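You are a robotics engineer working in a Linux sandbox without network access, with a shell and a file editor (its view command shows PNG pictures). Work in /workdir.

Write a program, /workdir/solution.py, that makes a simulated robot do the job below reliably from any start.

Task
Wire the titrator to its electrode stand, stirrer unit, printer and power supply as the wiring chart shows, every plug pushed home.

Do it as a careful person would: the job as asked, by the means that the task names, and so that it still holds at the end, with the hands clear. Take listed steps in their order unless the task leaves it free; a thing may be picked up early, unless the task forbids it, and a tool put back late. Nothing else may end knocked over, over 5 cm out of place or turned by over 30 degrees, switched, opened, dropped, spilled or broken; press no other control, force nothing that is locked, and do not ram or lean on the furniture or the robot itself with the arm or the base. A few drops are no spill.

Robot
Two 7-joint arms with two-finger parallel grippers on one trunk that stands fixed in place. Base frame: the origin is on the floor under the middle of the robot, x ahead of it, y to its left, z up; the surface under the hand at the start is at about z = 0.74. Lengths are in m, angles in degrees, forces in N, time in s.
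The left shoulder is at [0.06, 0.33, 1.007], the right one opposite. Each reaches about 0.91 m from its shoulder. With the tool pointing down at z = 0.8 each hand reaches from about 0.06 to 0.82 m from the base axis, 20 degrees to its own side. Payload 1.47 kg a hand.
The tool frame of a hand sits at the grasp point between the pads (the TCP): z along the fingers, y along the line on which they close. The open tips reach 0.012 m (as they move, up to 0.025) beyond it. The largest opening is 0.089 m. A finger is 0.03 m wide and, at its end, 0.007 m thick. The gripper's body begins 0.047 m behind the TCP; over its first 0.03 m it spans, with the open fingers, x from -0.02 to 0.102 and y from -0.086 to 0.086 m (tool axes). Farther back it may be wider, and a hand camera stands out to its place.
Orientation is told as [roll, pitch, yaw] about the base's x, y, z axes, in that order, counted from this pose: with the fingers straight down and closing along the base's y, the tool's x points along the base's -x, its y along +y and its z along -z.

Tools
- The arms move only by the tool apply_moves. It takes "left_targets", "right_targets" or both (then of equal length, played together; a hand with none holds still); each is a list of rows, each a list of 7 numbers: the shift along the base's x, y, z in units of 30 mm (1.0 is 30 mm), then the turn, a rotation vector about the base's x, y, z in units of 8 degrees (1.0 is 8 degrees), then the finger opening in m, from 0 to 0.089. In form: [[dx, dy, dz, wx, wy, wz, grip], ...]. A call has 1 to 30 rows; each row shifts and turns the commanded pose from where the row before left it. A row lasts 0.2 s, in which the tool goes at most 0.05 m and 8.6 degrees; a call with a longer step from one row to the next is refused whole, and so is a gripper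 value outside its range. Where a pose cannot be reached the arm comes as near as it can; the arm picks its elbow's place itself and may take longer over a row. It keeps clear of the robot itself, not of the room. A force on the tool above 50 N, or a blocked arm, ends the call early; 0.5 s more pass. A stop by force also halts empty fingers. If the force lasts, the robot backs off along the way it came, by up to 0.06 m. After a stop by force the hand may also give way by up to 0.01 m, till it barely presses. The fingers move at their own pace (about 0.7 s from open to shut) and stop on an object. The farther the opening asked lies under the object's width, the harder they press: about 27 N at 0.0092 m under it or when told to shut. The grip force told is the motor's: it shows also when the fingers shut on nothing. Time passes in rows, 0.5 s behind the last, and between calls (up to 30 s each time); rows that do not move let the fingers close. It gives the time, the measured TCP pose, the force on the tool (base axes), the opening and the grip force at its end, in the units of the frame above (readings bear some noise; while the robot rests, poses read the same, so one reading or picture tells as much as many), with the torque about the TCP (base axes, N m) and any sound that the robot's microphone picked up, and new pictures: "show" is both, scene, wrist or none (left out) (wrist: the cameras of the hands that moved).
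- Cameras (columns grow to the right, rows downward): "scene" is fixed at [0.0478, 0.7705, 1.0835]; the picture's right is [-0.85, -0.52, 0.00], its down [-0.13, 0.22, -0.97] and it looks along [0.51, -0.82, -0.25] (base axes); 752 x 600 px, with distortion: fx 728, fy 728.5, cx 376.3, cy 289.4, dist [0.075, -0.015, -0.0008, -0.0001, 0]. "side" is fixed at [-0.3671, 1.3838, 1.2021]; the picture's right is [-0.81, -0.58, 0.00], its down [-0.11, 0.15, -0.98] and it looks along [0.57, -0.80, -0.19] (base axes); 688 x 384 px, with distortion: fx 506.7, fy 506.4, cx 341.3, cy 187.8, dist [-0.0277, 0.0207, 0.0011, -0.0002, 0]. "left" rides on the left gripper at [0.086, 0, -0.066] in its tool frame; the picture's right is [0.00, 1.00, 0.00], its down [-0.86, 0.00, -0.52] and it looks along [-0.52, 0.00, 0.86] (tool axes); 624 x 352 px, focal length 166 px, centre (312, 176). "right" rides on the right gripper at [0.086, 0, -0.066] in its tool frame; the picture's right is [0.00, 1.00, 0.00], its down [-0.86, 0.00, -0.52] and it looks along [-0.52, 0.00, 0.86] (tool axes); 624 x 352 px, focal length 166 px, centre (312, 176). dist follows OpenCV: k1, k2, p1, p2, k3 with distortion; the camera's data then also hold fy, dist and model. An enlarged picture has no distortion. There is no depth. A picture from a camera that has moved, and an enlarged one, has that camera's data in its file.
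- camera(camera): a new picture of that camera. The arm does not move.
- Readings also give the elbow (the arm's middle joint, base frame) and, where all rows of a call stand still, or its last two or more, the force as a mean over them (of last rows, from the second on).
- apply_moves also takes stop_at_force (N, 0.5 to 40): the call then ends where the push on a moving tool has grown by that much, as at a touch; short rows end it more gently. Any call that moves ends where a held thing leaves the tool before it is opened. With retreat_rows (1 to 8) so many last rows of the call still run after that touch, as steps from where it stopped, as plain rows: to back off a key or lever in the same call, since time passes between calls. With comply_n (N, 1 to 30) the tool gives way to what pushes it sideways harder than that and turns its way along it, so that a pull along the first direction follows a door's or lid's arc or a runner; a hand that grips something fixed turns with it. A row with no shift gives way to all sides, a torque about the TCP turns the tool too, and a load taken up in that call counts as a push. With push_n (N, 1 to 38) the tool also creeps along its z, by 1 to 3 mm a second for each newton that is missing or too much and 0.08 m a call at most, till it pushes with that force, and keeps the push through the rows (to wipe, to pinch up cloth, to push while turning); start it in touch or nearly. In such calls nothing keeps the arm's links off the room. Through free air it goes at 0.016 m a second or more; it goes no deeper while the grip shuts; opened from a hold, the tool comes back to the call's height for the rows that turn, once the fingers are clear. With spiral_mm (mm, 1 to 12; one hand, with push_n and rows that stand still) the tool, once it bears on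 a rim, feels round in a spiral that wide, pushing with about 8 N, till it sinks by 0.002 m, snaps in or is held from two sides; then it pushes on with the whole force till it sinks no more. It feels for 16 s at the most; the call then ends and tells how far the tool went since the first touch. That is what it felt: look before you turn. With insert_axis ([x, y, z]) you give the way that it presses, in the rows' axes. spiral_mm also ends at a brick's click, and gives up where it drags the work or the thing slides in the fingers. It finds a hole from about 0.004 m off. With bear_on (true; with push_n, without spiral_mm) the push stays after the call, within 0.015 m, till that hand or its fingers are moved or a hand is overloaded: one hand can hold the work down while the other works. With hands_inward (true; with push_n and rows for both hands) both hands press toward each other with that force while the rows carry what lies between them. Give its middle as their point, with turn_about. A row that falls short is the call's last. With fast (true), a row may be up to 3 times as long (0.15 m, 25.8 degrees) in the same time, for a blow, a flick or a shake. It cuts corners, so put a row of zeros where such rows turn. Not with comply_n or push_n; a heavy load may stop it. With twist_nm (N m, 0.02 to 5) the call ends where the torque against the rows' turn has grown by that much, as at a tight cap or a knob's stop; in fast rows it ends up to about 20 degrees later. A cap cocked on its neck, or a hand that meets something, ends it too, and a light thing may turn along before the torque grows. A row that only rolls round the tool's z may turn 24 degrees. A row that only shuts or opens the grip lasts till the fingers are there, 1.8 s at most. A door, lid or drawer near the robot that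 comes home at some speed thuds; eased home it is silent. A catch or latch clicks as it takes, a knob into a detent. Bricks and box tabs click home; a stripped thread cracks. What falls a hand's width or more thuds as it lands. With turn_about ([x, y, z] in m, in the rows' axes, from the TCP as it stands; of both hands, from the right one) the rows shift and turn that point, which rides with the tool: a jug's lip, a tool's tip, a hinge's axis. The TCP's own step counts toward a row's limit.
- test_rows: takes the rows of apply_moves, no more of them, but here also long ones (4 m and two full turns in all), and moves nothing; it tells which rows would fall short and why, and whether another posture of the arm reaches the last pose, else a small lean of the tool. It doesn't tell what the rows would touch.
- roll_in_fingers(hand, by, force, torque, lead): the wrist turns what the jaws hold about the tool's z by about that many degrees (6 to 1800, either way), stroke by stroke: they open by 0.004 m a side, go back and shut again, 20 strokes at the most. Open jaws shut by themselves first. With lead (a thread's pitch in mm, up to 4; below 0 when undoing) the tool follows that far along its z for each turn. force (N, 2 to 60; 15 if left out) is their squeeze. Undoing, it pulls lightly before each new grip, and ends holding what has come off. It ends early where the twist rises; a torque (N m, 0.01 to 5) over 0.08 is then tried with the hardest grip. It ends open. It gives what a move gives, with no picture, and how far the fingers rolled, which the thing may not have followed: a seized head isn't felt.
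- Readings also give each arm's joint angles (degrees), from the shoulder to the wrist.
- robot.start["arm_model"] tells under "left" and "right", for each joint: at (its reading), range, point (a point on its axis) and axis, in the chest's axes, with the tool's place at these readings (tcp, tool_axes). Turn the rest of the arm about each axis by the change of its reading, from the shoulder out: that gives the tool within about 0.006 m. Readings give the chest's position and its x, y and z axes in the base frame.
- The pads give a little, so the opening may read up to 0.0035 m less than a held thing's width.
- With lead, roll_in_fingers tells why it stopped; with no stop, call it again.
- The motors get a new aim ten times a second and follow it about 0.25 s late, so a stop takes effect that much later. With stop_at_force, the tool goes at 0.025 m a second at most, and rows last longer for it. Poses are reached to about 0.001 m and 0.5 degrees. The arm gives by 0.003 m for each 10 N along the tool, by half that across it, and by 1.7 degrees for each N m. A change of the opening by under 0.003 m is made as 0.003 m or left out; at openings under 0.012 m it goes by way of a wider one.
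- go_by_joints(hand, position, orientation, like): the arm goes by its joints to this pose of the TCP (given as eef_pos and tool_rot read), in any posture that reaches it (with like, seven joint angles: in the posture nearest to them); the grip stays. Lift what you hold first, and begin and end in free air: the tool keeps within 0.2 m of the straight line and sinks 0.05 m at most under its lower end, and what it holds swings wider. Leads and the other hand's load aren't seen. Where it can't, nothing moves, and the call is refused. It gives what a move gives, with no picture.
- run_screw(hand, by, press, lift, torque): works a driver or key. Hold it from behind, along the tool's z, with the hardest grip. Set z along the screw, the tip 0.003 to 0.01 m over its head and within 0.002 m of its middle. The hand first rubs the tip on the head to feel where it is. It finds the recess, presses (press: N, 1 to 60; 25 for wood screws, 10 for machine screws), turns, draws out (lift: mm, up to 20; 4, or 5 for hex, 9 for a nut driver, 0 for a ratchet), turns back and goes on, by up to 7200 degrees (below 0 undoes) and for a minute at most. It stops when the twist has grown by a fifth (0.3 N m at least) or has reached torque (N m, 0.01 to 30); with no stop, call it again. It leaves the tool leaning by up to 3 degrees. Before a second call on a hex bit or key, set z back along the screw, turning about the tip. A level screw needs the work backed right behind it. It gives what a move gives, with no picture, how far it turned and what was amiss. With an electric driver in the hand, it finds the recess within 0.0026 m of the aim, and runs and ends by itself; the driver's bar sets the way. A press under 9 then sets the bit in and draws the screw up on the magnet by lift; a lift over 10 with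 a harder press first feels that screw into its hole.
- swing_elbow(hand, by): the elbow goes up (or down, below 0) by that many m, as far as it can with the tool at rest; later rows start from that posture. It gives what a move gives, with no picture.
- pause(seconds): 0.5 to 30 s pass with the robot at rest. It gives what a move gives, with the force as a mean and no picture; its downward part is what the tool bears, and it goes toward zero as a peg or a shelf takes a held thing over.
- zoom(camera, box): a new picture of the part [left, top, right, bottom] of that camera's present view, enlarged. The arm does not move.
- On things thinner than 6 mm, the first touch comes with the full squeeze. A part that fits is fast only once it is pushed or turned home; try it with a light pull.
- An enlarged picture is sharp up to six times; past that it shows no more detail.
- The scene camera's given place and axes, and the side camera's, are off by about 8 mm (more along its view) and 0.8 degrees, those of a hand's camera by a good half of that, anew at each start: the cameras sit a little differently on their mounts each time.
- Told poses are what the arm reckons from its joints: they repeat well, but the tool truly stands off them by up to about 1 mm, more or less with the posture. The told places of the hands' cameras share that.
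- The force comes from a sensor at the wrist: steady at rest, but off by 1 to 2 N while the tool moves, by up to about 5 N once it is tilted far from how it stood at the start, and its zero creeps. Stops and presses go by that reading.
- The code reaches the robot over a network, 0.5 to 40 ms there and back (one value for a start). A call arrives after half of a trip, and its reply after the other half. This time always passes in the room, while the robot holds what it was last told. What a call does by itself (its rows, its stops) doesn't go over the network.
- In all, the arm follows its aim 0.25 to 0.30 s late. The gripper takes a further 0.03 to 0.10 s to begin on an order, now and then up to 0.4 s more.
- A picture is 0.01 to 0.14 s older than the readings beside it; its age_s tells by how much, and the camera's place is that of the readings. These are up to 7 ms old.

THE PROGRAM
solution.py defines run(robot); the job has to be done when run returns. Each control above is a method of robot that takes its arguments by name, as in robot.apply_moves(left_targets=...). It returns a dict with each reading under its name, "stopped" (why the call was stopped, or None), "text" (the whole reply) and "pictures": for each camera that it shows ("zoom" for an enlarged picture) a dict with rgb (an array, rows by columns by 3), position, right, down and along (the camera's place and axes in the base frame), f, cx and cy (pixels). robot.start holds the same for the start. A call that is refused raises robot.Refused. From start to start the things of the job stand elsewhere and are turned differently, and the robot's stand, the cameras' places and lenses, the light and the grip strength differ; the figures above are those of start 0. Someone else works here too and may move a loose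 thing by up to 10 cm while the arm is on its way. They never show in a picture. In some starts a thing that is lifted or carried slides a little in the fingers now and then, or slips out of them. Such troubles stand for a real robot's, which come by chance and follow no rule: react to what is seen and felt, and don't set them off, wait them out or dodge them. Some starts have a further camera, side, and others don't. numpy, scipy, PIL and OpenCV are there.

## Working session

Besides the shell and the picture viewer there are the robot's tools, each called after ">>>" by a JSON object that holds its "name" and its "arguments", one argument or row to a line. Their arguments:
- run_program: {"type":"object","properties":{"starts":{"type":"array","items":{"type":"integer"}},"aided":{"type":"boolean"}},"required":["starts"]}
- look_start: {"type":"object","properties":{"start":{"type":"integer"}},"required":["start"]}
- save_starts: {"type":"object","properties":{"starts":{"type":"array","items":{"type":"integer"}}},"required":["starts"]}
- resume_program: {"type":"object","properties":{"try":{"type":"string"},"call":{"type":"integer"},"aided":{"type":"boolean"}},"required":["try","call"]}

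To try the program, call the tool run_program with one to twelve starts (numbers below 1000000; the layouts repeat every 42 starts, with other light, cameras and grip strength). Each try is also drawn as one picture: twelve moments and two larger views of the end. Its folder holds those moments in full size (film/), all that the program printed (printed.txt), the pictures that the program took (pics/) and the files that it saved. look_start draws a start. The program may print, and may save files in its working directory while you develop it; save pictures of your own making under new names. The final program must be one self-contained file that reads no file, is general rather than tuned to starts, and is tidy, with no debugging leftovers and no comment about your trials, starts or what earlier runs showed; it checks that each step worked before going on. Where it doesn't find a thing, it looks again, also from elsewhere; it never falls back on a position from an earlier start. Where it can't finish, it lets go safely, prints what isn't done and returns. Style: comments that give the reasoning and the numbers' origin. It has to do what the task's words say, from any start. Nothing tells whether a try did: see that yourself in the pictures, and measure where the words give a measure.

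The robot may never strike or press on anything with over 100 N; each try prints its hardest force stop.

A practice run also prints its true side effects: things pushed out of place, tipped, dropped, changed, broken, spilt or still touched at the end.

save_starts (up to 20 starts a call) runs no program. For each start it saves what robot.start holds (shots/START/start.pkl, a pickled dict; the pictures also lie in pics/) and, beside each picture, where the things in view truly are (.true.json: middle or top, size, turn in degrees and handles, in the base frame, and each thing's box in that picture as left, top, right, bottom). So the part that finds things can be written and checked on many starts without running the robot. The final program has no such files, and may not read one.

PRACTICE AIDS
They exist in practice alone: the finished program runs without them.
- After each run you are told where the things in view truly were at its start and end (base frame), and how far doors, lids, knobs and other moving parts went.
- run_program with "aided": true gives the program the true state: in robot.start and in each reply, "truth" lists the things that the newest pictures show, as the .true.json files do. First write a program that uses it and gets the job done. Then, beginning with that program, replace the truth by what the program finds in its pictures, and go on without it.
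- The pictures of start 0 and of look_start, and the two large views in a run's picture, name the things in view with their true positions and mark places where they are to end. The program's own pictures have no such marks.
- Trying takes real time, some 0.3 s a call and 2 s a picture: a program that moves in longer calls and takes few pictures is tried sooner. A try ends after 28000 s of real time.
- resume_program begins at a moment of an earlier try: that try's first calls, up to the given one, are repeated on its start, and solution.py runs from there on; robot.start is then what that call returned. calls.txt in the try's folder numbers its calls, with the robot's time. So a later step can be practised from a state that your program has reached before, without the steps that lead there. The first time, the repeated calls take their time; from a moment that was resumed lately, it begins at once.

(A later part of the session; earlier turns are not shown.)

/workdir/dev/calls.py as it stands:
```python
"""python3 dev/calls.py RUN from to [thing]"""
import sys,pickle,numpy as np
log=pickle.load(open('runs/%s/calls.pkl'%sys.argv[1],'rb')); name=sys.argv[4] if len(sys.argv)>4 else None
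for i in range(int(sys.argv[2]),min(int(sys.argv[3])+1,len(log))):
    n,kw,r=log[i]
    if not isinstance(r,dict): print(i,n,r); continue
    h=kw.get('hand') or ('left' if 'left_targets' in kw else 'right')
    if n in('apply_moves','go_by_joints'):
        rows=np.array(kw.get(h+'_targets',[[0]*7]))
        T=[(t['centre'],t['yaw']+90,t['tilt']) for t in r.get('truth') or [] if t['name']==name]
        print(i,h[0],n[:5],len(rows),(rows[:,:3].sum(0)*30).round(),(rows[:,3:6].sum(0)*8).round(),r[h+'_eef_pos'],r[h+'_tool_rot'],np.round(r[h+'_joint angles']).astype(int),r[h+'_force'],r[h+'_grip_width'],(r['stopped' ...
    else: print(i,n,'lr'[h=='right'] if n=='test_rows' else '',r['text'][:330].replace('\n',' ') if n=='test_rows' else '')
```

```bash
cd /workdir && python3 dev/calls.py 026_start92 325 400 "blue plug" | cut -c1-260
```

```text
325 test_rows r every row is in reach
326 r apply 6 [123. 133. -80.] [-0. -0. 45.] [0.4532, -0.3667, 0.9995] [-0.1, 0.0, 0.0] [  58  -29  -54  126  -24   73 -165] [0.5, -0.1, 0.5] 0.0301  ([0.488, -0.102, 0.785], -2.0, 91) ([0.372, -0.366, 0.749], 254.0, 84)
327 zoom  
328 r apply 14 [-75.  10. -83.] [   0.   -0. -106.] [0.3778, -0.357, 0.9169] [0.0, -0.4, -106.1] [ 28 -31 -31 150 -18  58 -63] [-0.1, 0.2, 0.0] 0.0301  ([0.488, -0.102, 0.785], -2.0, 91) ([0.372, -0.366, 0.749], 254.0, 84)
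329 r apply 5 [   0.    0. -100.] [ 0. -0.  0.] [0.3779, -0.3577, 0.8173] [-0.1, 0.3, -105.5] [ 31 -16 -38 158 -16  35 -68] [0.0, -0.4, 0.3] 0.0301  ([0.488, -0.102, 0.785], -2.0, 91) ([0.372, -0.366, 0.749], 254.0, 84)
330 zoom  
331 r apply 2 [-15. -38.   2.] [-0. -0. -0.] [0.3617, -0.395, 0.8191] [0.3, 0.0, -105.6] [ 27 -20 -42 160 -22  37 -70] [-0.4, 0.3, -0.1] 0.0301  ([0.488, -0.102, 0.785], -2.0, 91) ([0.372, -0.366, 0.749], 254.0, 84)
332 r apply 19 [ 11.  34. -50.] [ 0.  0. -0.] [0.3731, -0.3612, 0.7692] [0.0, -0.2, -105.6] [ 37  -4 -44 161  -8  23 -74] [-0.1, 0.0, -0.3] 0.0301  ([0.488, -0.102, 0.785], -2.0, 91) ([0.381, -0.341, 0.749], 261.0, 84)
333 r apply 1 [0. 0. 0.] [0. 0. 0.] [0.3731, -0.3613, 0.7693] [0.0, -0.2, -105.6] [ 37  -4 -44 161  -9  23 -74] [0.0, -0.3, 0.1] 0.0164  ([0.488, -0.102, 0.785], -2.0, 91) ([0.379, -0.342, 0.749], 255.0, 83)
334 r apply 4 [11. 39.  4.] [0. 0. 0.] [0.3841, -0.3228, 0.7734] [0.0, -0.2, -105.6] [ 40  -3 -40 159  -6  24 -69] [-0.2, 0.0, 0.0] 0.0164  ([0.488, -0.102, 0.785], -2.0, 91) ([0.39, -0.303, 0.753], 255.0, 83)
335 test_rows r every row is in reach
336 r apply 10 [  0.   0. 110.] [0. 0. 0.] [0.3836, -0.3232, 0.8832] [0.0, -0.2, -105.6] [ 35 -26 -34 153 -18  51 -58] [-0.1, 0.3, 0.2] 0.0164  ([0.488, -0.102, 0.785], -2.0, 91) ([0.389, -0.304, 0.863], 255.0, 83)
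337 zoom  
338 r apply 1 [0. 0. 0.] [0. 0. 0.] [0.3836, -0.3232, 0.883] [0.0, -0.2, -105.6] [ 35 -26 -34 153 -18  51 -58] [0.3, 0.2, -0.1] 0.0164  ([0.488, -0.102, 0.785], -2.0, 91) ([0.389, -0.304, 0.863], 255.0, 83)
339 r apply 14 [22. 70.  0.] [  0.   0. 106.] [0.405, -0.2528, 0.8838] [-0.4, 0.0, -0.4] [  63  -23  -49  147  -23   51 -149] [-0.6, 0.1, 0.2] 0.0164  ([0.488, -0.102, 0.785], -2.0, 91) ([0.385, -0.252, 0.863], -1.0, 83)
340 r apply 15 [   0.    0. -114.] [0. 0. 0.] [0.4054, -0.253, 0.7691] [-0.4, 0.0, -0.1] [  72    6  -58  153   11   25 -175] [-0.2, 0.5, 0.7] 0.0164  ([0.488, -0.102, 0.785], -2.0, 91) ([0.386, -0.253, 0.749], 0.0, 83)
341 r apply 1 [0. 0. 0.] [0. 0. 0.] [0.4053, -0.2531, 0.769] [-0.4, 0.0, -0.1] [  72    6  -58  153   11   25 -175] [-0.3, 0.4, 0.4] 0.036  ([0.488, -0.102, 0.785], -2.0, 91) ([0.479, -0.279, 0.749], -36.0, 82)
342 r apply 5 [ 0.  0. 50.] [0. 0. 0.] [0.4053, -0.2533, 0.8194] [-0.4, 0.0, -0.1] [  68  -11  -57  151  -17   36 -155] [-0.3, 0.1, -0.4] 0.036  ([0.488, -0.102, 0.785], -2.0, 91) ([0.479, -0.279, 0.749], -36.0, 82)
343 r apply 3 [  0.   0. 101.] [0. 0. 0.] [0.4049, -0.2527, 0.9204] [-0.3, -0.1, 0.0] [  62  -28  -46  144  -24   59 -148] [0.3, 0.0, 0.0] 0.036  ([0.488, -0.102, 0.785], -2.0, 91) ([0.479, -0.279, 0.749], -36.0, 82)
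344 r apply 3 [-29.  10.  80.] [0. 0. 0.] [0.3761, -0.2427, 0.9997] [0.1, 0.1, -0.5] [  60  -37  -36  138  -21   75 -144] [0.3, 0.2, 0.2] 0.0301  ([0.488, -0.102, 0.785], -2.0, 91) ([0.479, -0.279, 0.749], -36.0, 82)
345 zoom  
346 l apply 9 [  46. -342.  -80.] [  0.   0. -45.] [0.3755, 0.1577, 1.0004] [0.2, 0.2, 0.2] [  64  -26  -30  133  -14   71 -139] [-0.4, 0.3, 0.2] 0.0301  ([0.488, -0.102, 0.785], -2.0, 91) ([0.479, -0.279, 0.749], -36.0, 82)
347 zoom  
348 r apply 8 [ -46. -257.   80.] [ -0.  -0. -44.] [0.3303, -0.4992, 1.0797] [-0.2, 0.1, -44.6] [  34  -49  -42  125  -30   95 -134] [0.1, 0.3, 0.0] 0.0301  ([0.488, -0.102, 0.785], -2.0, 91) ([0.479, -0.279, 0.749], -36.0, 82)
349 l apply 10 [-45. 342.  80.] [-0. -0. 45.] [0.3303, 0.5, 1.0804] [-0.3, -0.2, 44.7] [  35  -50  -42  125  -31   96 -133] [0.1, 0.5, 0.8] 0.0301  ([0.488, -0.102, 0.785], -2.0, 91) ([0.479, -0.279, 0.749], -36.0, 82)
350 r go_by 1 [0 0 0] [0 0 0] [0.3305, -0.4996, 1.0794] [-0.2, 0.1, -45.1] [  30  -46  -40  125  -28   93 -137] [0.0, 0.3, 0.2] 0.0301  ([0.488, -0.102, 0.785], -2.0, 91) ([0.479, -0.279, 0.749], -36.0, 82)
351 test_rows r every row is in reach
352 r apply 9 [230. 220. -79.] [ 0. -0. 45.] [0.5592, -0.2799, 1.0009] [0.4, -0.2, 0.0] [  16    5  -11  106    1   69 -175] [0.2, 0.1, 0.4] 0.0301  ([0.488, -0.102, 0.785], -2.0, 91) ([0.479, -0.279, 0.749], -36.0, 82)
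353 zoom  
354 r apply 5 [ 0.  0. 50.] [0. 0. 0.] [0.5592, -0.2796, 1.0513] [0.4, -0.2, 0.0] [  16    4  -11   98    1   77 -175] [0.2, 0.0, 0.2] 0.0301  ([0.488, -0.102, 0.785], -2.0, 91) ([0.479, -0.279, 0.749], -36.0, 82)
355 r apply 1 [0. 0. 0.] [0. 0. 0.] [0.5592, -0.2796, 1.051] [0.4, -0.2, 0.1] [  16    4  -11   98    1   77 -175] [0.2, 0.2, -0.1] 0.0301  ([0.488, -0.102, 0.785], -2.0, 91) ([0.479, -0.279, 0.749], -36.0, 82)
356 r apply 10 [-229. -220.   29.] [ -0.   0. -45.] [0.3298, -0.5004, 1.0797] [-0.2, 0.0, -44.9] [  -2  -34  -21  127  -12   86 -154] [0.2, 0.2, 0.2] 0.0301  ([0.488, -0.102, 0.785], -2.0, 91) ([0.479, -0.279, 0.749], -36.0, 82)
357 r go_by 1 [0 0 0] [0 0 0] [0.3301, -0.5005, 1.0805] [0.0, -0.1, -45.0] [  30  -46  -40  125  -28   93 -137] [0.5, 0.2, 0.4] 0.0301  ([0.488, -0.102, 0.785], -2.0, 91) ([0.479, -0.279, 0.749], -36.0, 82)
358 r apply 8 [164. 248. -81.] [ 0.  0. 45.] [0.4938, -0.252, 0.9991] [-0.3, 0.2, 0.0] [  63  -10  -50  118   -9   69 -163] [0.6, -0.5, 0.5] 0.0301  ([0.488, -0.102, 0.785], -2.0, 91) ([0.479, -0.279, 0.749], -36.0, 82)
359 zoom  
360 r apply 3 [-47.  -1. -84.] [  0.  -0. -16.] [0.4472, -0.2528, 0.9152] [0.0, 0.0, -15.9] [  60  -16  -47  137  -14   55 -142] [-0.4, 0.2, 0.0] 0.0231  ([0.488, -0.102, 0.785], -2.0, 91) ([0.479, -0.279, 0.749], -36.0, 82)
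361 r apply 3 [ -0.  -0. -90.] [ 0.  0. -0.] [0.4469, -0.2531, 0.8248] [0.1, 0.1, -15.9] [  64    0  -52  144    0   37 -153] [0.3, 0.5, 0.2] 0.0231  ([0.488, -0.102, 0.785], -2.0, 91) ([0.479, -0.279, 0.749], -36.0, 82)
362 r apply 12 [  0.   0. -56.] [-0. -0. -0.] [0.4468, -0.2528, 0.7694] [0.2, 0.0, -16.4] [  58   13  -44  144   20   28 -167] [0.5, 0.2, 0.1] 0.0231  ([0.488, -0.102, 0.785], -2.0, 91) ([0.479, -0.279, 0.748], -37.0, 82)
363 r apply 8 [ 0.  0. -6.] [0. 0. 0.] [0.4472, -0.2528, 0.765] [0.2, -0.1, -16.4] [  57   14  -43  144   21   27 -168] [0.0, 0.3, 0.3] 0.0231 stopped in row 7 (right hand): the force on the tool changed by as muc ([0.488, -0.102, 0.785], -2.0, 91) ([0.479, -0
364 r apply 1 [0. 0. 0.] [0. 0. 0.] [0.4472, -0.2528, 0.7649] [0.2, -0.1, -16.4] [  57   14  -43  144   21   27 -168] [-0.1, 0.7, 0.2] 0.0028  ([0.488, -0.102, 0.785], -2.0, 91) ([0.487, -0.264, 0.749], -14.0, 83)
365 r apply 9 [-71.  10.   4.] [-0.  0.  0.] [0.376, -0.2434, 0.769] [0.0, 0.3, -15.9] [  63   -2  -48  158   -3   23 -147] [0.1, 0.1, -0.1] 0.0028  ([0.488, -0.102, 0.785], -2.0, 91) ([0.416, -0.254, 0.752], -13.0, 81)
366 r apply 1 [0. 0. 0.] [0. 0. 0.] [0.3759, -0.2433, 0.7689] [-0.1, 0.3, -15.9] [  63   -2  -48  158   -3   23 -147] [0.0, 0.3, 0.2] 0.0227  ([0.488, -0.102, 0.785], -2.0, 91) ([0.422, -0.262, 0.749], -19.0, 79)
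367 r apply 9 [ 71. -10.  36.] [ 0. -0. -0.] [0.4471, -0.2531, 0.8052] [0.2, -0.1, -16.0] [  60    4  -48  144    6   33 -157] [0.4, 0.2, 0.0] 0.0227  ([0.488, -0.102, 0.785], -2.0, 91) ([0.457, -0.278, 0.749], -30.0, 80)
368 r apply 5 [ 0.  0. 50.] [0. 0. 0.] [0.4469, -0.253, 0.8549] [0.2, -0.1, -15.9] [  65   -7  -54  142   -8   42 -146] [0.1, 0.1, 0.1] 0.0227  ([0.488, -0.102, 0.785], -2.0, 91) ([0.457, -0.278, 0.749], -30.0, 80)
369 r apply 2 [ 0.  0. 65.] [0. 0. 0.] [0.4475, -0.2534, 0.9208] [0.3, -0.2, -15.9] [  62  -17  -48  137  -15   56 -141] [0.3, 0.3, 0.4] 0.0227  ([0.488, -0.102, 0.785], -2.0, 91) ([0.457, -0.278, 0.749], -30.0, 80)
370 r apply 3 [-72.  11.  79.] [-0.  0. 16.] [0.3758, -0.2415, 0.9992] [-0.2, -0.2, -0.2] [  60  -37  -36  138  -22   75 -143] [0.3, 0.0, 0.0] 0.0301  ([0.488, -0.102, 0.785], -2.0, 91) ([0.457, -0.278, 0.749], -30.0, 80)
371 zoom  
372 l apply 9 [  46. -343.  -80.] [  0.   0. -45.] [0.376, 0.1559, 0.999] [0.2, 0.0, 0.4] [  66  -27  -32  133  -15   71 -138] [-1.0, 0.7, 0.7] 0.0301  ([0.488, -0.102, 0.785], -2.0, 91) ([0.457, -0.278, 0.749], -30.0, 80)
373 zoom  
374 r apply 8 [ -46. -258.   81.] [  0.   0. -45.] [0.3298, -0.5009, 1.0796] [0.2, 0.4, -45.0] [  35  -49  -42  124  -30   96 -134] [0.2, 0.7, -0.1] 0.0301  ([0.488, -0.102, 0.785], -2.0, 91) ([0.457, -0.278, 0.749], -30.0, 80)
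375 l apply 10 [-46. 344.  81.] [-0. -0. 45.] [0.3296, 0.5006, 1.0807] [-0.3, 0.2, 45.1] [  37  -51  -42  124  -31   96 -132] [-0.3, 0.0, 0.4] 0.0301  ([0.488, -0.102, 0.785], -2.0, 91) ([0.457, -0.278, 0.749], -30.0, 80)
376 r go_by 1 [0 0 0] [0 0 0] [0.3306, -0.4995, 1.0796] [0.1, 0.2, -44.9] [  30  -46  -40  125  -27   93 -137] [0.1, 0.4, 0.0] 0.0301  ([0.488, -0.102, 0.785], -2.0, 91) ([0.457, -0.278, 0.749], -30.0, 80)
377 test_rows r every row is in reach
378 r apply 8 [208. 220. -80.] [-0. -0. 45.] [0.5377, -0.2798, 1.0004] [0.0, -0.1, -0.3] [  64    2  -59  110    1   69 -175] [0.3, 0.2, 0.3] 0.0301  ([0.488, -0.102, 0.785], -2.0, 91) ([0.457, -0.278, 0.749], -30.0, 80)
379 zoom  
380 r apply 4 [-86.   6. -83.] [  0.   0. -30.] [0.452, -0.274, 0.9173] [-0.1, 0.0, -29.8] [  61  -17  -50  136  -16   55 -130] [0.4, 0.3, 0.5] 0.0301  ([0.488, -0.102, 0.785], -2.0, 91) ([0.457, -0.278, 0.749], -30.0, 80)
381 r apply 6 [  -0.    0. -100.] [ 0. -0. -0.] [0.4524, -0.2737, 0.8168] [-0.2, 0.0, -29.8] [  64    2  -56  143    3   35 -144] [0.5, 0.3, -0.2] 0.0301  ([0.488, -0.102, 0.785], -2.0, 91) ([0.457, -0.278, 0.749], -30.0, 80)
382 zoom  
383 r apply 1 [-2. -1.  0.] [ 0. -0.  0.] [0.4501, -0.2747, 0.8168] [-0.1, -0.1, -29.8] [  64    2  -56  144    2   35 -144] [0.4, 0.1, 0.1] 0.0301  ([0.488, -0.102, 0.785], -2.0, 91) ([0.457, -0.278, 0.749], -30.0, 80)
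384 r apply 12 [  0.  -0. -50.] [0. 0. 0.] [0.4503, -0.2751, 0.7671] [-0.1, -0.1, -29.8] [  59   14  -48  144   23   28 -159] [0.3, 0.4, 0.2] 0.0301  ([0.488, -0.102, 0.785], -2.0, 91) ([0.457, -0.278, 0.749], -30.0, 80)
385 r apply 1 [0. 0. 0.] [0. 0. 0.] [0.4503, -0.2751, 0.7672] [0.3, 0.2, -29.8] [  58   14  -48  144   23   28 -160] [0.1, 0.5, -0.1] 0.0161  ([0.488, -0.102, 0.785], -2.0, 91) ([0.457, -0.278, 0.749], -30.0, 80)
386 test_rows r every row is in reach
387 r apply 10 [  0.   0. 110.] [0. 0. 0.] [0.4503, -0.2752, 0.8768] [0.3, 0.2, -29.7] [  64  -12  -56  140  -13   48 -132] [0.1, 0.4, -0.3] 0.0161  ([0.488, -0.102, 0.785], -2.0, 91) ([0.457, -0.278, 0.859], -30.0, 81)
388 zoom  
389 r apply 1 [0. 0. 0.] [0. 0. 0.] [0.4501, -0.2752, 0.8767] [0.3, 0.2, -29.8] [  64  -12  -56  140  -13   47 -132] [0.1, 0.2, -0.2] 0.0161  ([0.488, -0.102, 0.785], -2.0, 91) ([0.457, -0.278, 0.859], -30.0, 80)
390 r apply 8 [-55.  75.   0.] [-0. -0. 30.] [0.3948, -0.2001, 0.8771] [0.1, -0.5, 0.1] [  69  -20  -48  147  -20   48 -143] [0.4, 0.5, 0.1] 0.0161  ([0.488, -0.102, 0.785], -2.0, 91) ([0.403, -0.2, 0.859], 0.0, 81)
391 r apply 14 [   0.    0. -110.] [0. 0. 0.] [0.3951, -0.2004, 0.767] [0.1, -0.5, 0.0] [  79    8  -56  152   15   24 -170] [0.6, 0.0, 0.2] 0.0161  ([0.488, -0.102, 0.785], -2.0, 91) ([0.403, -0.2, 0.749], 0.0, 81)
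392 r apply 1 [0. 0. 0.] [0. 0. 0.] [0.3951, -0.2004, 0.7671] [0.1, -0.5, 0.0] [  79    7  -55  152   15   24 -170] [0.5, 0.3, 0.4] 0.036  ([0.488, -0.102, 0.785], -2.0, 91) ([0.416, -0.201, 0.75], 23.0, 77)
393 r apply 5 [ 0.  0. 50.] [0. 0. 0.] [0.3944, -0.2005, 0.8165] [0.1, -0.5, 0.0] [  80  -10  -60  151  -16   35 -147] [0.3, 0.6, 0.1] 0.036  ([0.488, -0.102, 0.785], -2.0, 91) ([0.602, -0.179, 0.747], -9.0, 87)
394 r apply 3 [  0.   0. 104.] [0. 0. 0.] [0.3945, -0.201, 0.9198] [0.1, -0.5, 0.2] [  71  -27  -47  143  -23   58 -140] [0.3, 0.3, 0.0] 0.036  ([0.488, -0.102, 0.785], -2.0, 91) ([0.602, -0.179, 0.747], -9.0, 87)
395 r apply 3 [-19. -42.  80.] [-0.  0. -0.] [0.3763, -0.2418, 1.0005] [0.0, 0.1, 0.2] [  66  -40  -40  137  -25   77 -141] [0.3, 0.4, 0.4] 0.0301  ([0.488, -0.102, 0.785], -2.0, 91) ([0.602, -0.179, 0.747], -9.0, 87)
396 zoom  
397 l apply 9 [  46. -343.  -81.] [  0.  -0. -45.] [0.3747, 0.1568, 0.9998] [0.2, -0.4, -0.1] [  68  -28  -33  133  -16   71 -137] [-0.6, 0.4, 0.9] 0.0301  ([0.488, -0.102, 0.785], -2.0, 91) ([0.602, -0.179, 0.747], -9.0, 87)
398 zoom  
399 r apply 8 [ -46. -258.   80.] [ -0.  -0. -45.] [0.3306, -0.4991, 1.0801] [-0.3, 0.3, -45.2] [  39  -51  -43  124  -32   98 -131] [0.3, 0.5, 0.0] 0.0301  ([0.488, -0.102, 0.785], -2.0, 91) ([0.602, -0.179, 0.747], -9.0, 87)
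400 l apply 6 [  53. -150. -123.] [ -1. -30.  -2.] [0.4281, 0.008, 0.8756] [-0.1, -29.9, -2.4] [ 66   2 -21 138 -49  25 -95] [-1.4, 1.8, 0.7] 0.0889  ([0.488, -0.102, 0.785], -2.0, 91) ([0.602, -0.179, 0.747], -9.0, 87)
```

```bash
cd /workdir && sed -n 140,480p dev/p1_vision.py
```

```text
    def pixels_per_mm(self, point):
        return self.f * MM / max((point - self.camera.p) @ self.camera.R[:, 2], 0.02)

    def covered_by(self, *clouds):
        """The mask of the convex things that have these corner points."""
        mask = np.zeros(self.grey.shape, np.uint8)
        for cloud in clouds:
            if np.all((cloud - self.camera.p) @ self.camera.R[:, 2] > 0.005):
                cv2.fillConvexPoly(mask, cv2.convexHull(self.project(cloud).round().astype(np.int32)), 1)
        return mask

    def own_hand(self):
        """The mask of the fingers, their links and the gripper's body."""
        w = self.opening / MM / 2
        tip = -13.5 if w > 30 else -26
        boxes = [box_corners((-40, 20), (-90, 90), (47, 60))]
        for side in (-1, 1):
            boxes.append(box_corners((-16, 16), side * np.array([w - 1.2, w + 8]), (tip, tip + 45)))
            boxes.append(box_corners((-10, 16), side * np.array([w, w + 14.5]), (tip + 7, tip + 45)))
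            boxes.append(np.vstack([box_corners((-17,), side * np.array([w - 1, w + 15.5]), (tip + 43, tip + 52)),
                                    box_corners((-17,), side * np.array([min(w, 25), w + 50]), (60,))]))
        return self.covered_by(*map(self.hand, boxes))


def finger_pads(opening):
    half = opening / MM / 2
    return [box_corners((-13, 12), side * np.array([half - 1, half + 7]), (-24, 10)) for side in (-1, 1)]


def box_corners(xs, ys, zs):
    return np.array([[x, y, z] for x in xs for y in ys for z in zs]) * MM


def sample(image, pixels, outside=None):
    pixels = np.asarray(pixels, np.float32)
    border = cv2.BORDER_REPLICATE if outside is None else cv2.BORDER_CONSTANT
    return cv2.remap(image, pixels[..., 0], pixels[..., 1], cv2.INTER_LINEAR,
                     borderMode=border, borderValue=outside or 0)


def normals_of(tangents):
    """Unit normals, outward for an outline that runs counter-clockwise in pixel numbers."""
    return np.stack([tangents[:, 1], -tangents[:, 0]], 1) / np.maximum(length(tangents), 1e-9)[:, None]


def find_edges(image, pixels, normals, reach, kind):
    """Looks `reach` pixels along each normal for the strongest edge of a kind.

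    The kinds are "rise" (brighter along the normal), "step" (either way) and
    "line" (thin and dark). Gives the edges' offsets and their contrasts.
    """
    steps = np.arange(-np.ceil(reach) - 4, np.ceil(reach) + 4.1, 0.5)
    across = pixels[:, None] + steps[:, None] * normals[:, None]
    tangents = normals[:, None, ::-1] * [1, -1]
    profile = np.mean([sample(image, across + k * tangents) for k in range(-2, 3)], 0)
    # The factors turn a Gaussian derivative (sigma of 1 pixel) into about the contrast.
    if kind == "line":
        # A step curves the profile as well, but leaves its two sides unequal.
        uneven = np.abs(np.roll(profile, 5, 1) - np.roll(profile, -5, 1))
        response = 12 * gaussian_filter1d(profile, 2, order=2) - 0.6 * uneven
    else:
        response = 6 * gaussian_filter1d(profile, 2, order=1)
        response = np.abs(response) if kind == "step" else response
    best = response[:, 8:-8].argmax(1) + 8
    before, peak, after = (response[np.arange(len(best)), best + k] for k in (-1, 0, 1))
    offsets = steps[best] + 0.25 * (before - after) / np.minimum(before - 2 * peak + after, -1e-6)
    inside = np.all((pixels > 4) & (pixels < np.array(image.shape[::-1]) - 5), 1)
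    return offsets, np.where(inside & (peak >= before) & (peak >= after), peak, 0)


# Model points with their places and normals in the picture, how far off the
# picture's edge lies along the normal, and whether there is one.
Edges = namedtuple("Edges", "points pixels normals offsets found")


def match_edges(image, points, pixels, normals, reach, kind, least):
    if len(points) == 0:
        return Edges(points, pixels, normals, np.zeros(0), np.zeros(0, bool))
    offsets, contrast = find_edges(image, pixels, normals, reach, kind)
    return Edges(points, pixels, normals, np.where(contrast > least, offsets, 0), contrast > least)


def joined(parts):
    return Edges(*(np.concatenate(column) for column in zip(*parts)))


def fit_edges(project, match, spread, reaches, start=None):
    """Fits a model's parameters to a picture's edges, looking ever less far for them.

    project(x, points) gives pixels, match(x, reach) gives Edges; `spread` is how
    far each parameter is expected to be off zero. Gives the parameters and the
    share of the model's points that have an edge within a pixel of them.
    """
    spread = np.array(spread, float)
    x = np.zeros(len(spread)) if start is None else np.array(start, float)
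    for reach in reaches:
        edges = match(x, reach)
        if edges.found.sum() < 6:
            return x, 0.0
        points, pixels, normals, offsets = (column[edges.found] for column in edges[:4])
        target = pixels + normals * offsets[:, None]

        def misfit(y):
            return ((project(y, points) - target) * normals).sum(1)

        here = misfit(x)
        slopes = np.stack([(misfit(x + 0.01 * step) - here) / 0.01 for step in np.diag(spread)], 1)
        for scale in np.geomspace(max(reach / 2, 0.6), 0.6, 6):
            # Neighbouring points share their errors, so each counts as good to 1 pixel.
            error = misfit(x)
            weighted = slopes.T / (1 + (error / scale) ** 2)
            x = x - spread * np.linalg.solve(weighted @ slopes + np.eye(len(x)), weighted @ error + x / spread)
    return x, np.sum(np.abs(misfit(x)) < 1) / len(edges.found)


def along_lines(lines):
    """Points (m) on lines given as (from, to, number of points) in mm, and their directions."""
    points = np.vstack([np.linspace(a, b, n) for a, b, n in lines]) * MM
    directions = np.vstack([np.tile(np.subtract(b, a) / length(np.subtract(b, a)), (n, 1)) for a, b, n in lines])
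    return points, directions


def projected(view, pose, points, directions):
    pixels = view.project(pose(points))
    return pixels, normals_of(view.project(pose(points + 0.1 * MM * directions)) - pixels)


# ---------------------------------------------------------------- the camera's mount

def finger_outline(opening):
    """The straight pieces of the fingers' outline as the camera sees it, in the hand's frame.

    They hold for the widest opening and for one of 30 mm. The figures were
    fitted to pictures whose cameras were calibrated on the units' faces.
    """
    wide = opening > 0.06
    w, z = (opening / MM / 2 - 1.1, -11.7) if wide else (opening / MM / 2, -23.9)
    lines = [((-13.8, w + 6.2, z + 13), (-13.8, w + 6.2, z + 6), 6),  # back of the finger
             ((-13.2, w + 5.3, z + 1.8), (-13.2, w + 2.8, z + 1.8), 4),  # its end
             ((-9, w - 0.44, z + 1.3), (9, w - 0.44, z + 1.3), 10),  # lower edge of the pad
             ((15.6, w - 0.44, z + 7), (15.6, w - 0.44, z + 25), 12)]  # its far edge
    if not wide:
        lines += [((-8, w + 10.8, z + 8.9), (-8, w + 8, z + 8.9), 4),  # the rib outside
                  ((-6.2, w + 12.87, z + 22), (-6.2, w + 12.87, z + 13), 6)]
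    points, directions = along_lines(lines)
    return np.vstack([points, points * [1, -1, 1]]), np.vstack([-directions, directions * [1, -1, 1]])


def calibrate(views):
    """The camera's true pose on the hand, from pictures of the fingers, and how well it fits."""
    outlines = [finger_outline(view.opening) for view in views]
    # The camera may sit 10 mm and more off its told place: try all shifts first.
    shifts = np.stack(np.meshgrid(*[np.arange(-24, 25, 1.5) * MM] * 3), -1).reshape(-1, 3)
    score = 0
    for view, (points, directions) in zip(views, outlines):
        normals = projected(view, view.hand, points, directions)[1] * 1.2 * view.pixels_per_mm(view.hand.p)
        pixels = view.project(view.hand(points) - (shifts @ view.camera.R.T)[:, None])
        image = cv2.GaussianBlur(np.log(view.grey + 10), (0, 0), 1.5)
        score = score + np.concatenate([  # in two halves: cv2.remap takes 32767 rows at most
            np.clip(sample(image, half + normals) - sample(image, half - normals), -0.6, 0.6).mean(1)
            for half in np.array_split(pixels, 2)])

    def seen_from(x, view):
        return view.camera @ CAMERA.moved(x[:3], x[3:]).inverse()

    def project(x, tagged):
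        return np.vstack([view.project(seen_from(x, view)(tagged[tagged[:, 3] == i, :3]))
                          for i, view in enumerate(views)])

    def match(x, reach):
        return joined([
            match_edges(view.grey, np.c_[points, np.full(len(points), i)],
                        *projected(view, seen_from(x, view), points, directions), reach, "rise", 12)
            for i, (view, (points, directions)) in enumerate(zip(views, outlines))])

    x, quality = fit_edges(project, match, [6 * MM] * 3 + [0.5] * 3, (8, 5, 3, 2),
                           start=[*shifts[score.argmax()], 0, 0, 0])
    return CAMERA.moved(x[:3], x[3:]), quality


# ---------------------------------------------------------------- the units' faces
# A face's pose lies in the middle of its row of ports, with x into the unit.

def port_offsets(name):
    """How far left of the face's middle each port lies (mm)."""
    count = len(UNITS[name].ports)
    return ((count - 1) / 2 - np.arange(count)) * PORT_PITCH


def port_pose(name, face, index):
    return face.moved([0, port_offsets(name)[index] * MM, 0])


def label_frame(name):
    """The thin frame printed round the ports: half width, lower and upper side (mm)."""
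    return (0.45 * UNITS[name].width - 2.8, *((-12.83, 19.9) if name == "titrator" else (-13.87, 17.98)))


FACE_CELL = 1.25  # mm in a pixel of a face's drawing
FACE_ROWS = np.arange(24, -35, -FACE_CELL)  # its rows' heights above the ports


def face_drawing(name):
    """The ink on a face: its lettering and holes, as seen from the front."""
    unit, fine = UNITS[name], 8
    scale = fine / FACE_CELL
    ink = np.zeros((len(FACE_ROWS) * fine, int((unit.width - 14) / FACE_CELL) * fine), np.float32)

    def patch(left, up, width, height):
        column = round(ink.shape[1] / 2 - (left + width / 2) * scale)
        row = round((FACE_ROWS[0] - up - height / 2) * scale + fine / 2)
        return ink[row:row + round(height * scale), column:column + round(width * scale)]

    def write(text, left, up, size):
        sheet = np.zeros((80, 50 * len(text)), np.uint8)
        cv2.putText(sheet, text, (10, 65), cv2.FONT_HERSHEY_SIMPLEX, 2, 1, 8)
        x, y, w, h = cv2.boundingRect(sheet)
        place = patch(left, up, *size)
        place[:] = 0.8 * cv2.resize(sheet[y:y + h, x:x + w].astype(np.float32), place.shape[::-1],
                                    interpolation=cv2.INTER_AREA)

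    write(name.upper(), 0, -23.3, unit.letters)
    for port, left in zip(unit.ports, port_offsets(name)):
        write(port.name, left, label_frame(name)[2] - 5.2, port.letters)
        hole = TIPS[port.fits].hole
        place = patch(left, 0, 2 * hole[0], 2 * hole[-1])
        rows, columns = np.ogrid[-1:1:place.shape[0] * 1j, -1:1:place.shape[1] * 1j]
        place[:] = 1 if len(hole) == 2 else rows ** 2 + columns ** 2 <= 1
    ink = cv2.resize(ink, None, fx=1 / fine, fy=1 / fine, interpolation=cv2.INTER_AREA)
    return cv2.GaussianBlur(ink, (0, 0), 1.0)


DRAWINGS = {name: face_drawing(name) for name in UNITS}


Sighting = namedtuple("Sighting", "score name pose view")


def search_faces(view, names, around, depth, width, turn):
    """Slides the faces' drawings over upright planes near the pose `around`.

    The planes lie up to `depth` before and behind it and are turned by up to
    `turn` degrees; a face may lie `width` to either side. Gives every fair match.
    """
    blur = max(0.6 * FACE_CELL * view.pixels_per_mm(around.p), 0.3)
    size = 2 * int(8 * view.pixels_per_mm(around.p)) + 3  # wider than any hole is high
    paper = cv2.morphologyEx(cv2.GaussianBlur(view.grey, (0, 0), 1), cv2.MORPH_CLOSE, np.ones((size, size)))
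    shown = 1 - in_the_way(view, around.p)
    ink = (1 - view.grey / np.maximum(paper, 20)) * shown
    layers = cv2.GaussianBlur(np.dstack([ink, shown]).astype(np.float32), (0, 0), blur)
    half = width / MM + max(UNITS[name].width for name in names) / 2
    lefts = np.arange(half, -half, -FACE_CELL)
    intrinsic = np.array([[view.f, 0, view.centre[0]], [0, view.f, view.centre[1]], [0, 0, 1]])
    cells = np.array([[0, 0, 0], [-FACE_CELL, 0, half], [0, -FACE_CELL, FACE_ROWS[0]]]) * MM
    sightings = []
    for heading in np.arange(-turn, turn + 0.1, 3):
        span = depth + width * np.sin(np.radians(abs(heading)))
        for ahead in np.arange(-span, span + MM, 3 * MM):
            plane = around.moved(turn=[0, 0, heading]).moved([ahead, 0, 0])
            seen = view.camera.inverse() @ plane
            if (plane.p - view.camera.p) @ plane.R[:, 0] < 0.06:
                continue
            homography = intrinsic @ (seen.R @ cells + np.outer(seen.p, [0, 0, 1]))
            strip, free = cv2.split(cv2.warpPerspective(layers, homography, (len(lefts), len(FACE_ROWS)),
                                                        flags=cv2.INTER_LINEAR | cv2.WARP_INVERSE_MAP))
            # A faint stripe keeps plain surfaces from correlating by their grain.
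            strip[:, ::2] += 0.05
            for name in names:
                scores = cv2.matchTemplate(strip, DRAWINGS[name], cv2.TM_CCOEFF_NORMED)
                if scores.max() < 0.35:
                    continue
                # Ink that is hidden cannot match: make up for it, for up to 40 % of it.
                energy = DRAWINGS[name] ** 2
                scores /= np.sqrt(np.maximum(cv2.matchTemplate(free, energy / energy.sum(), cv2.TM_CCORR), 0.6))
                for k in np.flatnonzero((scores > 0.5) & (scores == cv2.dilate(scores, np.ones((1, 21))))):
                    left = half - (k + (DRAWINGS[name].shape[1] - 1) / 2) * FACE_CELL
                    sightings.append(Sighting(scores[0, k], name, plane.moved([0, left * MM, 0]), view))
    return sightings


def overlap(sighting, name, pose):
    """Whether a sighted face lies where that unit stands."""
    return abs(sighting.pose.p[1] - pose.p[1]) < 0.35 * (UNITS[sighting.name].width + UNITS[name].width) * MM


def in_one_row(sightings):
    """The titrator, which is not to be mistaken, and what is sighted beside it.

    Parts of its face and its display also match the small units' faces; the display seems 0.17 m farther back.
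    """
    best = max((s for s in sightings if s.name == "titrator"), key=lambda s: s.score, default=None)
    if best is None:
        return []
    return [best] + [s for s in sightings
                     if abs(s.pose.p[0] - best.pose.p[0]) < 0.13 and not overlap(s, best.name, best.pose)]


def name_faces(sightings):
    """The small units look alike: the best match gets its name and its place, then the next best."""
    named = {}
    for new in sorted(sightings, key=lambda sighting: -sighting.score):
        if new.name not in named and not any(overlap(new, old.name, old.pose) for old in named.values()):
            named[new.name] = new
    return named


def rectangle(middle, half, low, high, spacing):
    """The four sides of a rectangle on a face, short of the corners, as lines."""
    corners = np.array([[0, middle - half, low], [0, middle + half, low],
                        [0, middle + half, high], [0, middle - half, high]])
    return [(a + 0.12 * (b - a), b + 0.12 * (a - b), int(length(b - a) / spacing) + 2)
            for a, b in zip(corners, np.roll(corners, -1, 0))]


def hole_rim(colour, left, spacing):
    """The rim of a hole for plugs of that colour, so many mm to the left on a face, as lines."""
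    hole = TIPS[colour].hole
    if len(hole) == 2:
        return rectangle(left, hole[0], -hole[1], hole[1], spacing)
    angles = np.linspace(0, 2 * np.pi, int(36 / spacing), endpoint=False)
    rim = np.c_[0 * angles, left + hole[0] * np.cos(angles), hole[0] * np.sin(angles)]
    return [(point, point + [0, -np.sin(angle), np.cos(angle)], 1) for point, angle in zip(rim, angles)]


def match_lines(view, image, blocked, pose, lines, reach, kind, least):
    """The edges near those points of a face's lines that nothing hides."""
    pixels, normals = projected(view, pose, *lines)
    free = sample(blocked, pixels[None], outside=1)[0] < 0.1
    return match_edges(image, lines[0][free], pixels[free], normals[free], reach, kind, least)


def at_port_height(pose):
    """Units stand level on the bench: only the arm's and the camera's errors seem to tilt or lift them."""
    return level([*pose.p[:2], BENCH + PORT_HEIGHT * MM], pose.heading)


def fit_face(view, name, guess):
    """Refines a face's pose, up to 2.5 mm wrong, on its printed frame and its holes; gives it and the fit's quality."""
    frame = along_lines(rectangle(0, *label_frame(name), 2.5))
    holes = along_lines([line for port, left in zip(UNITS[name].ports, port_offsets(name))
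                         for line in hole_rim(port.fits, left, 3)])
```

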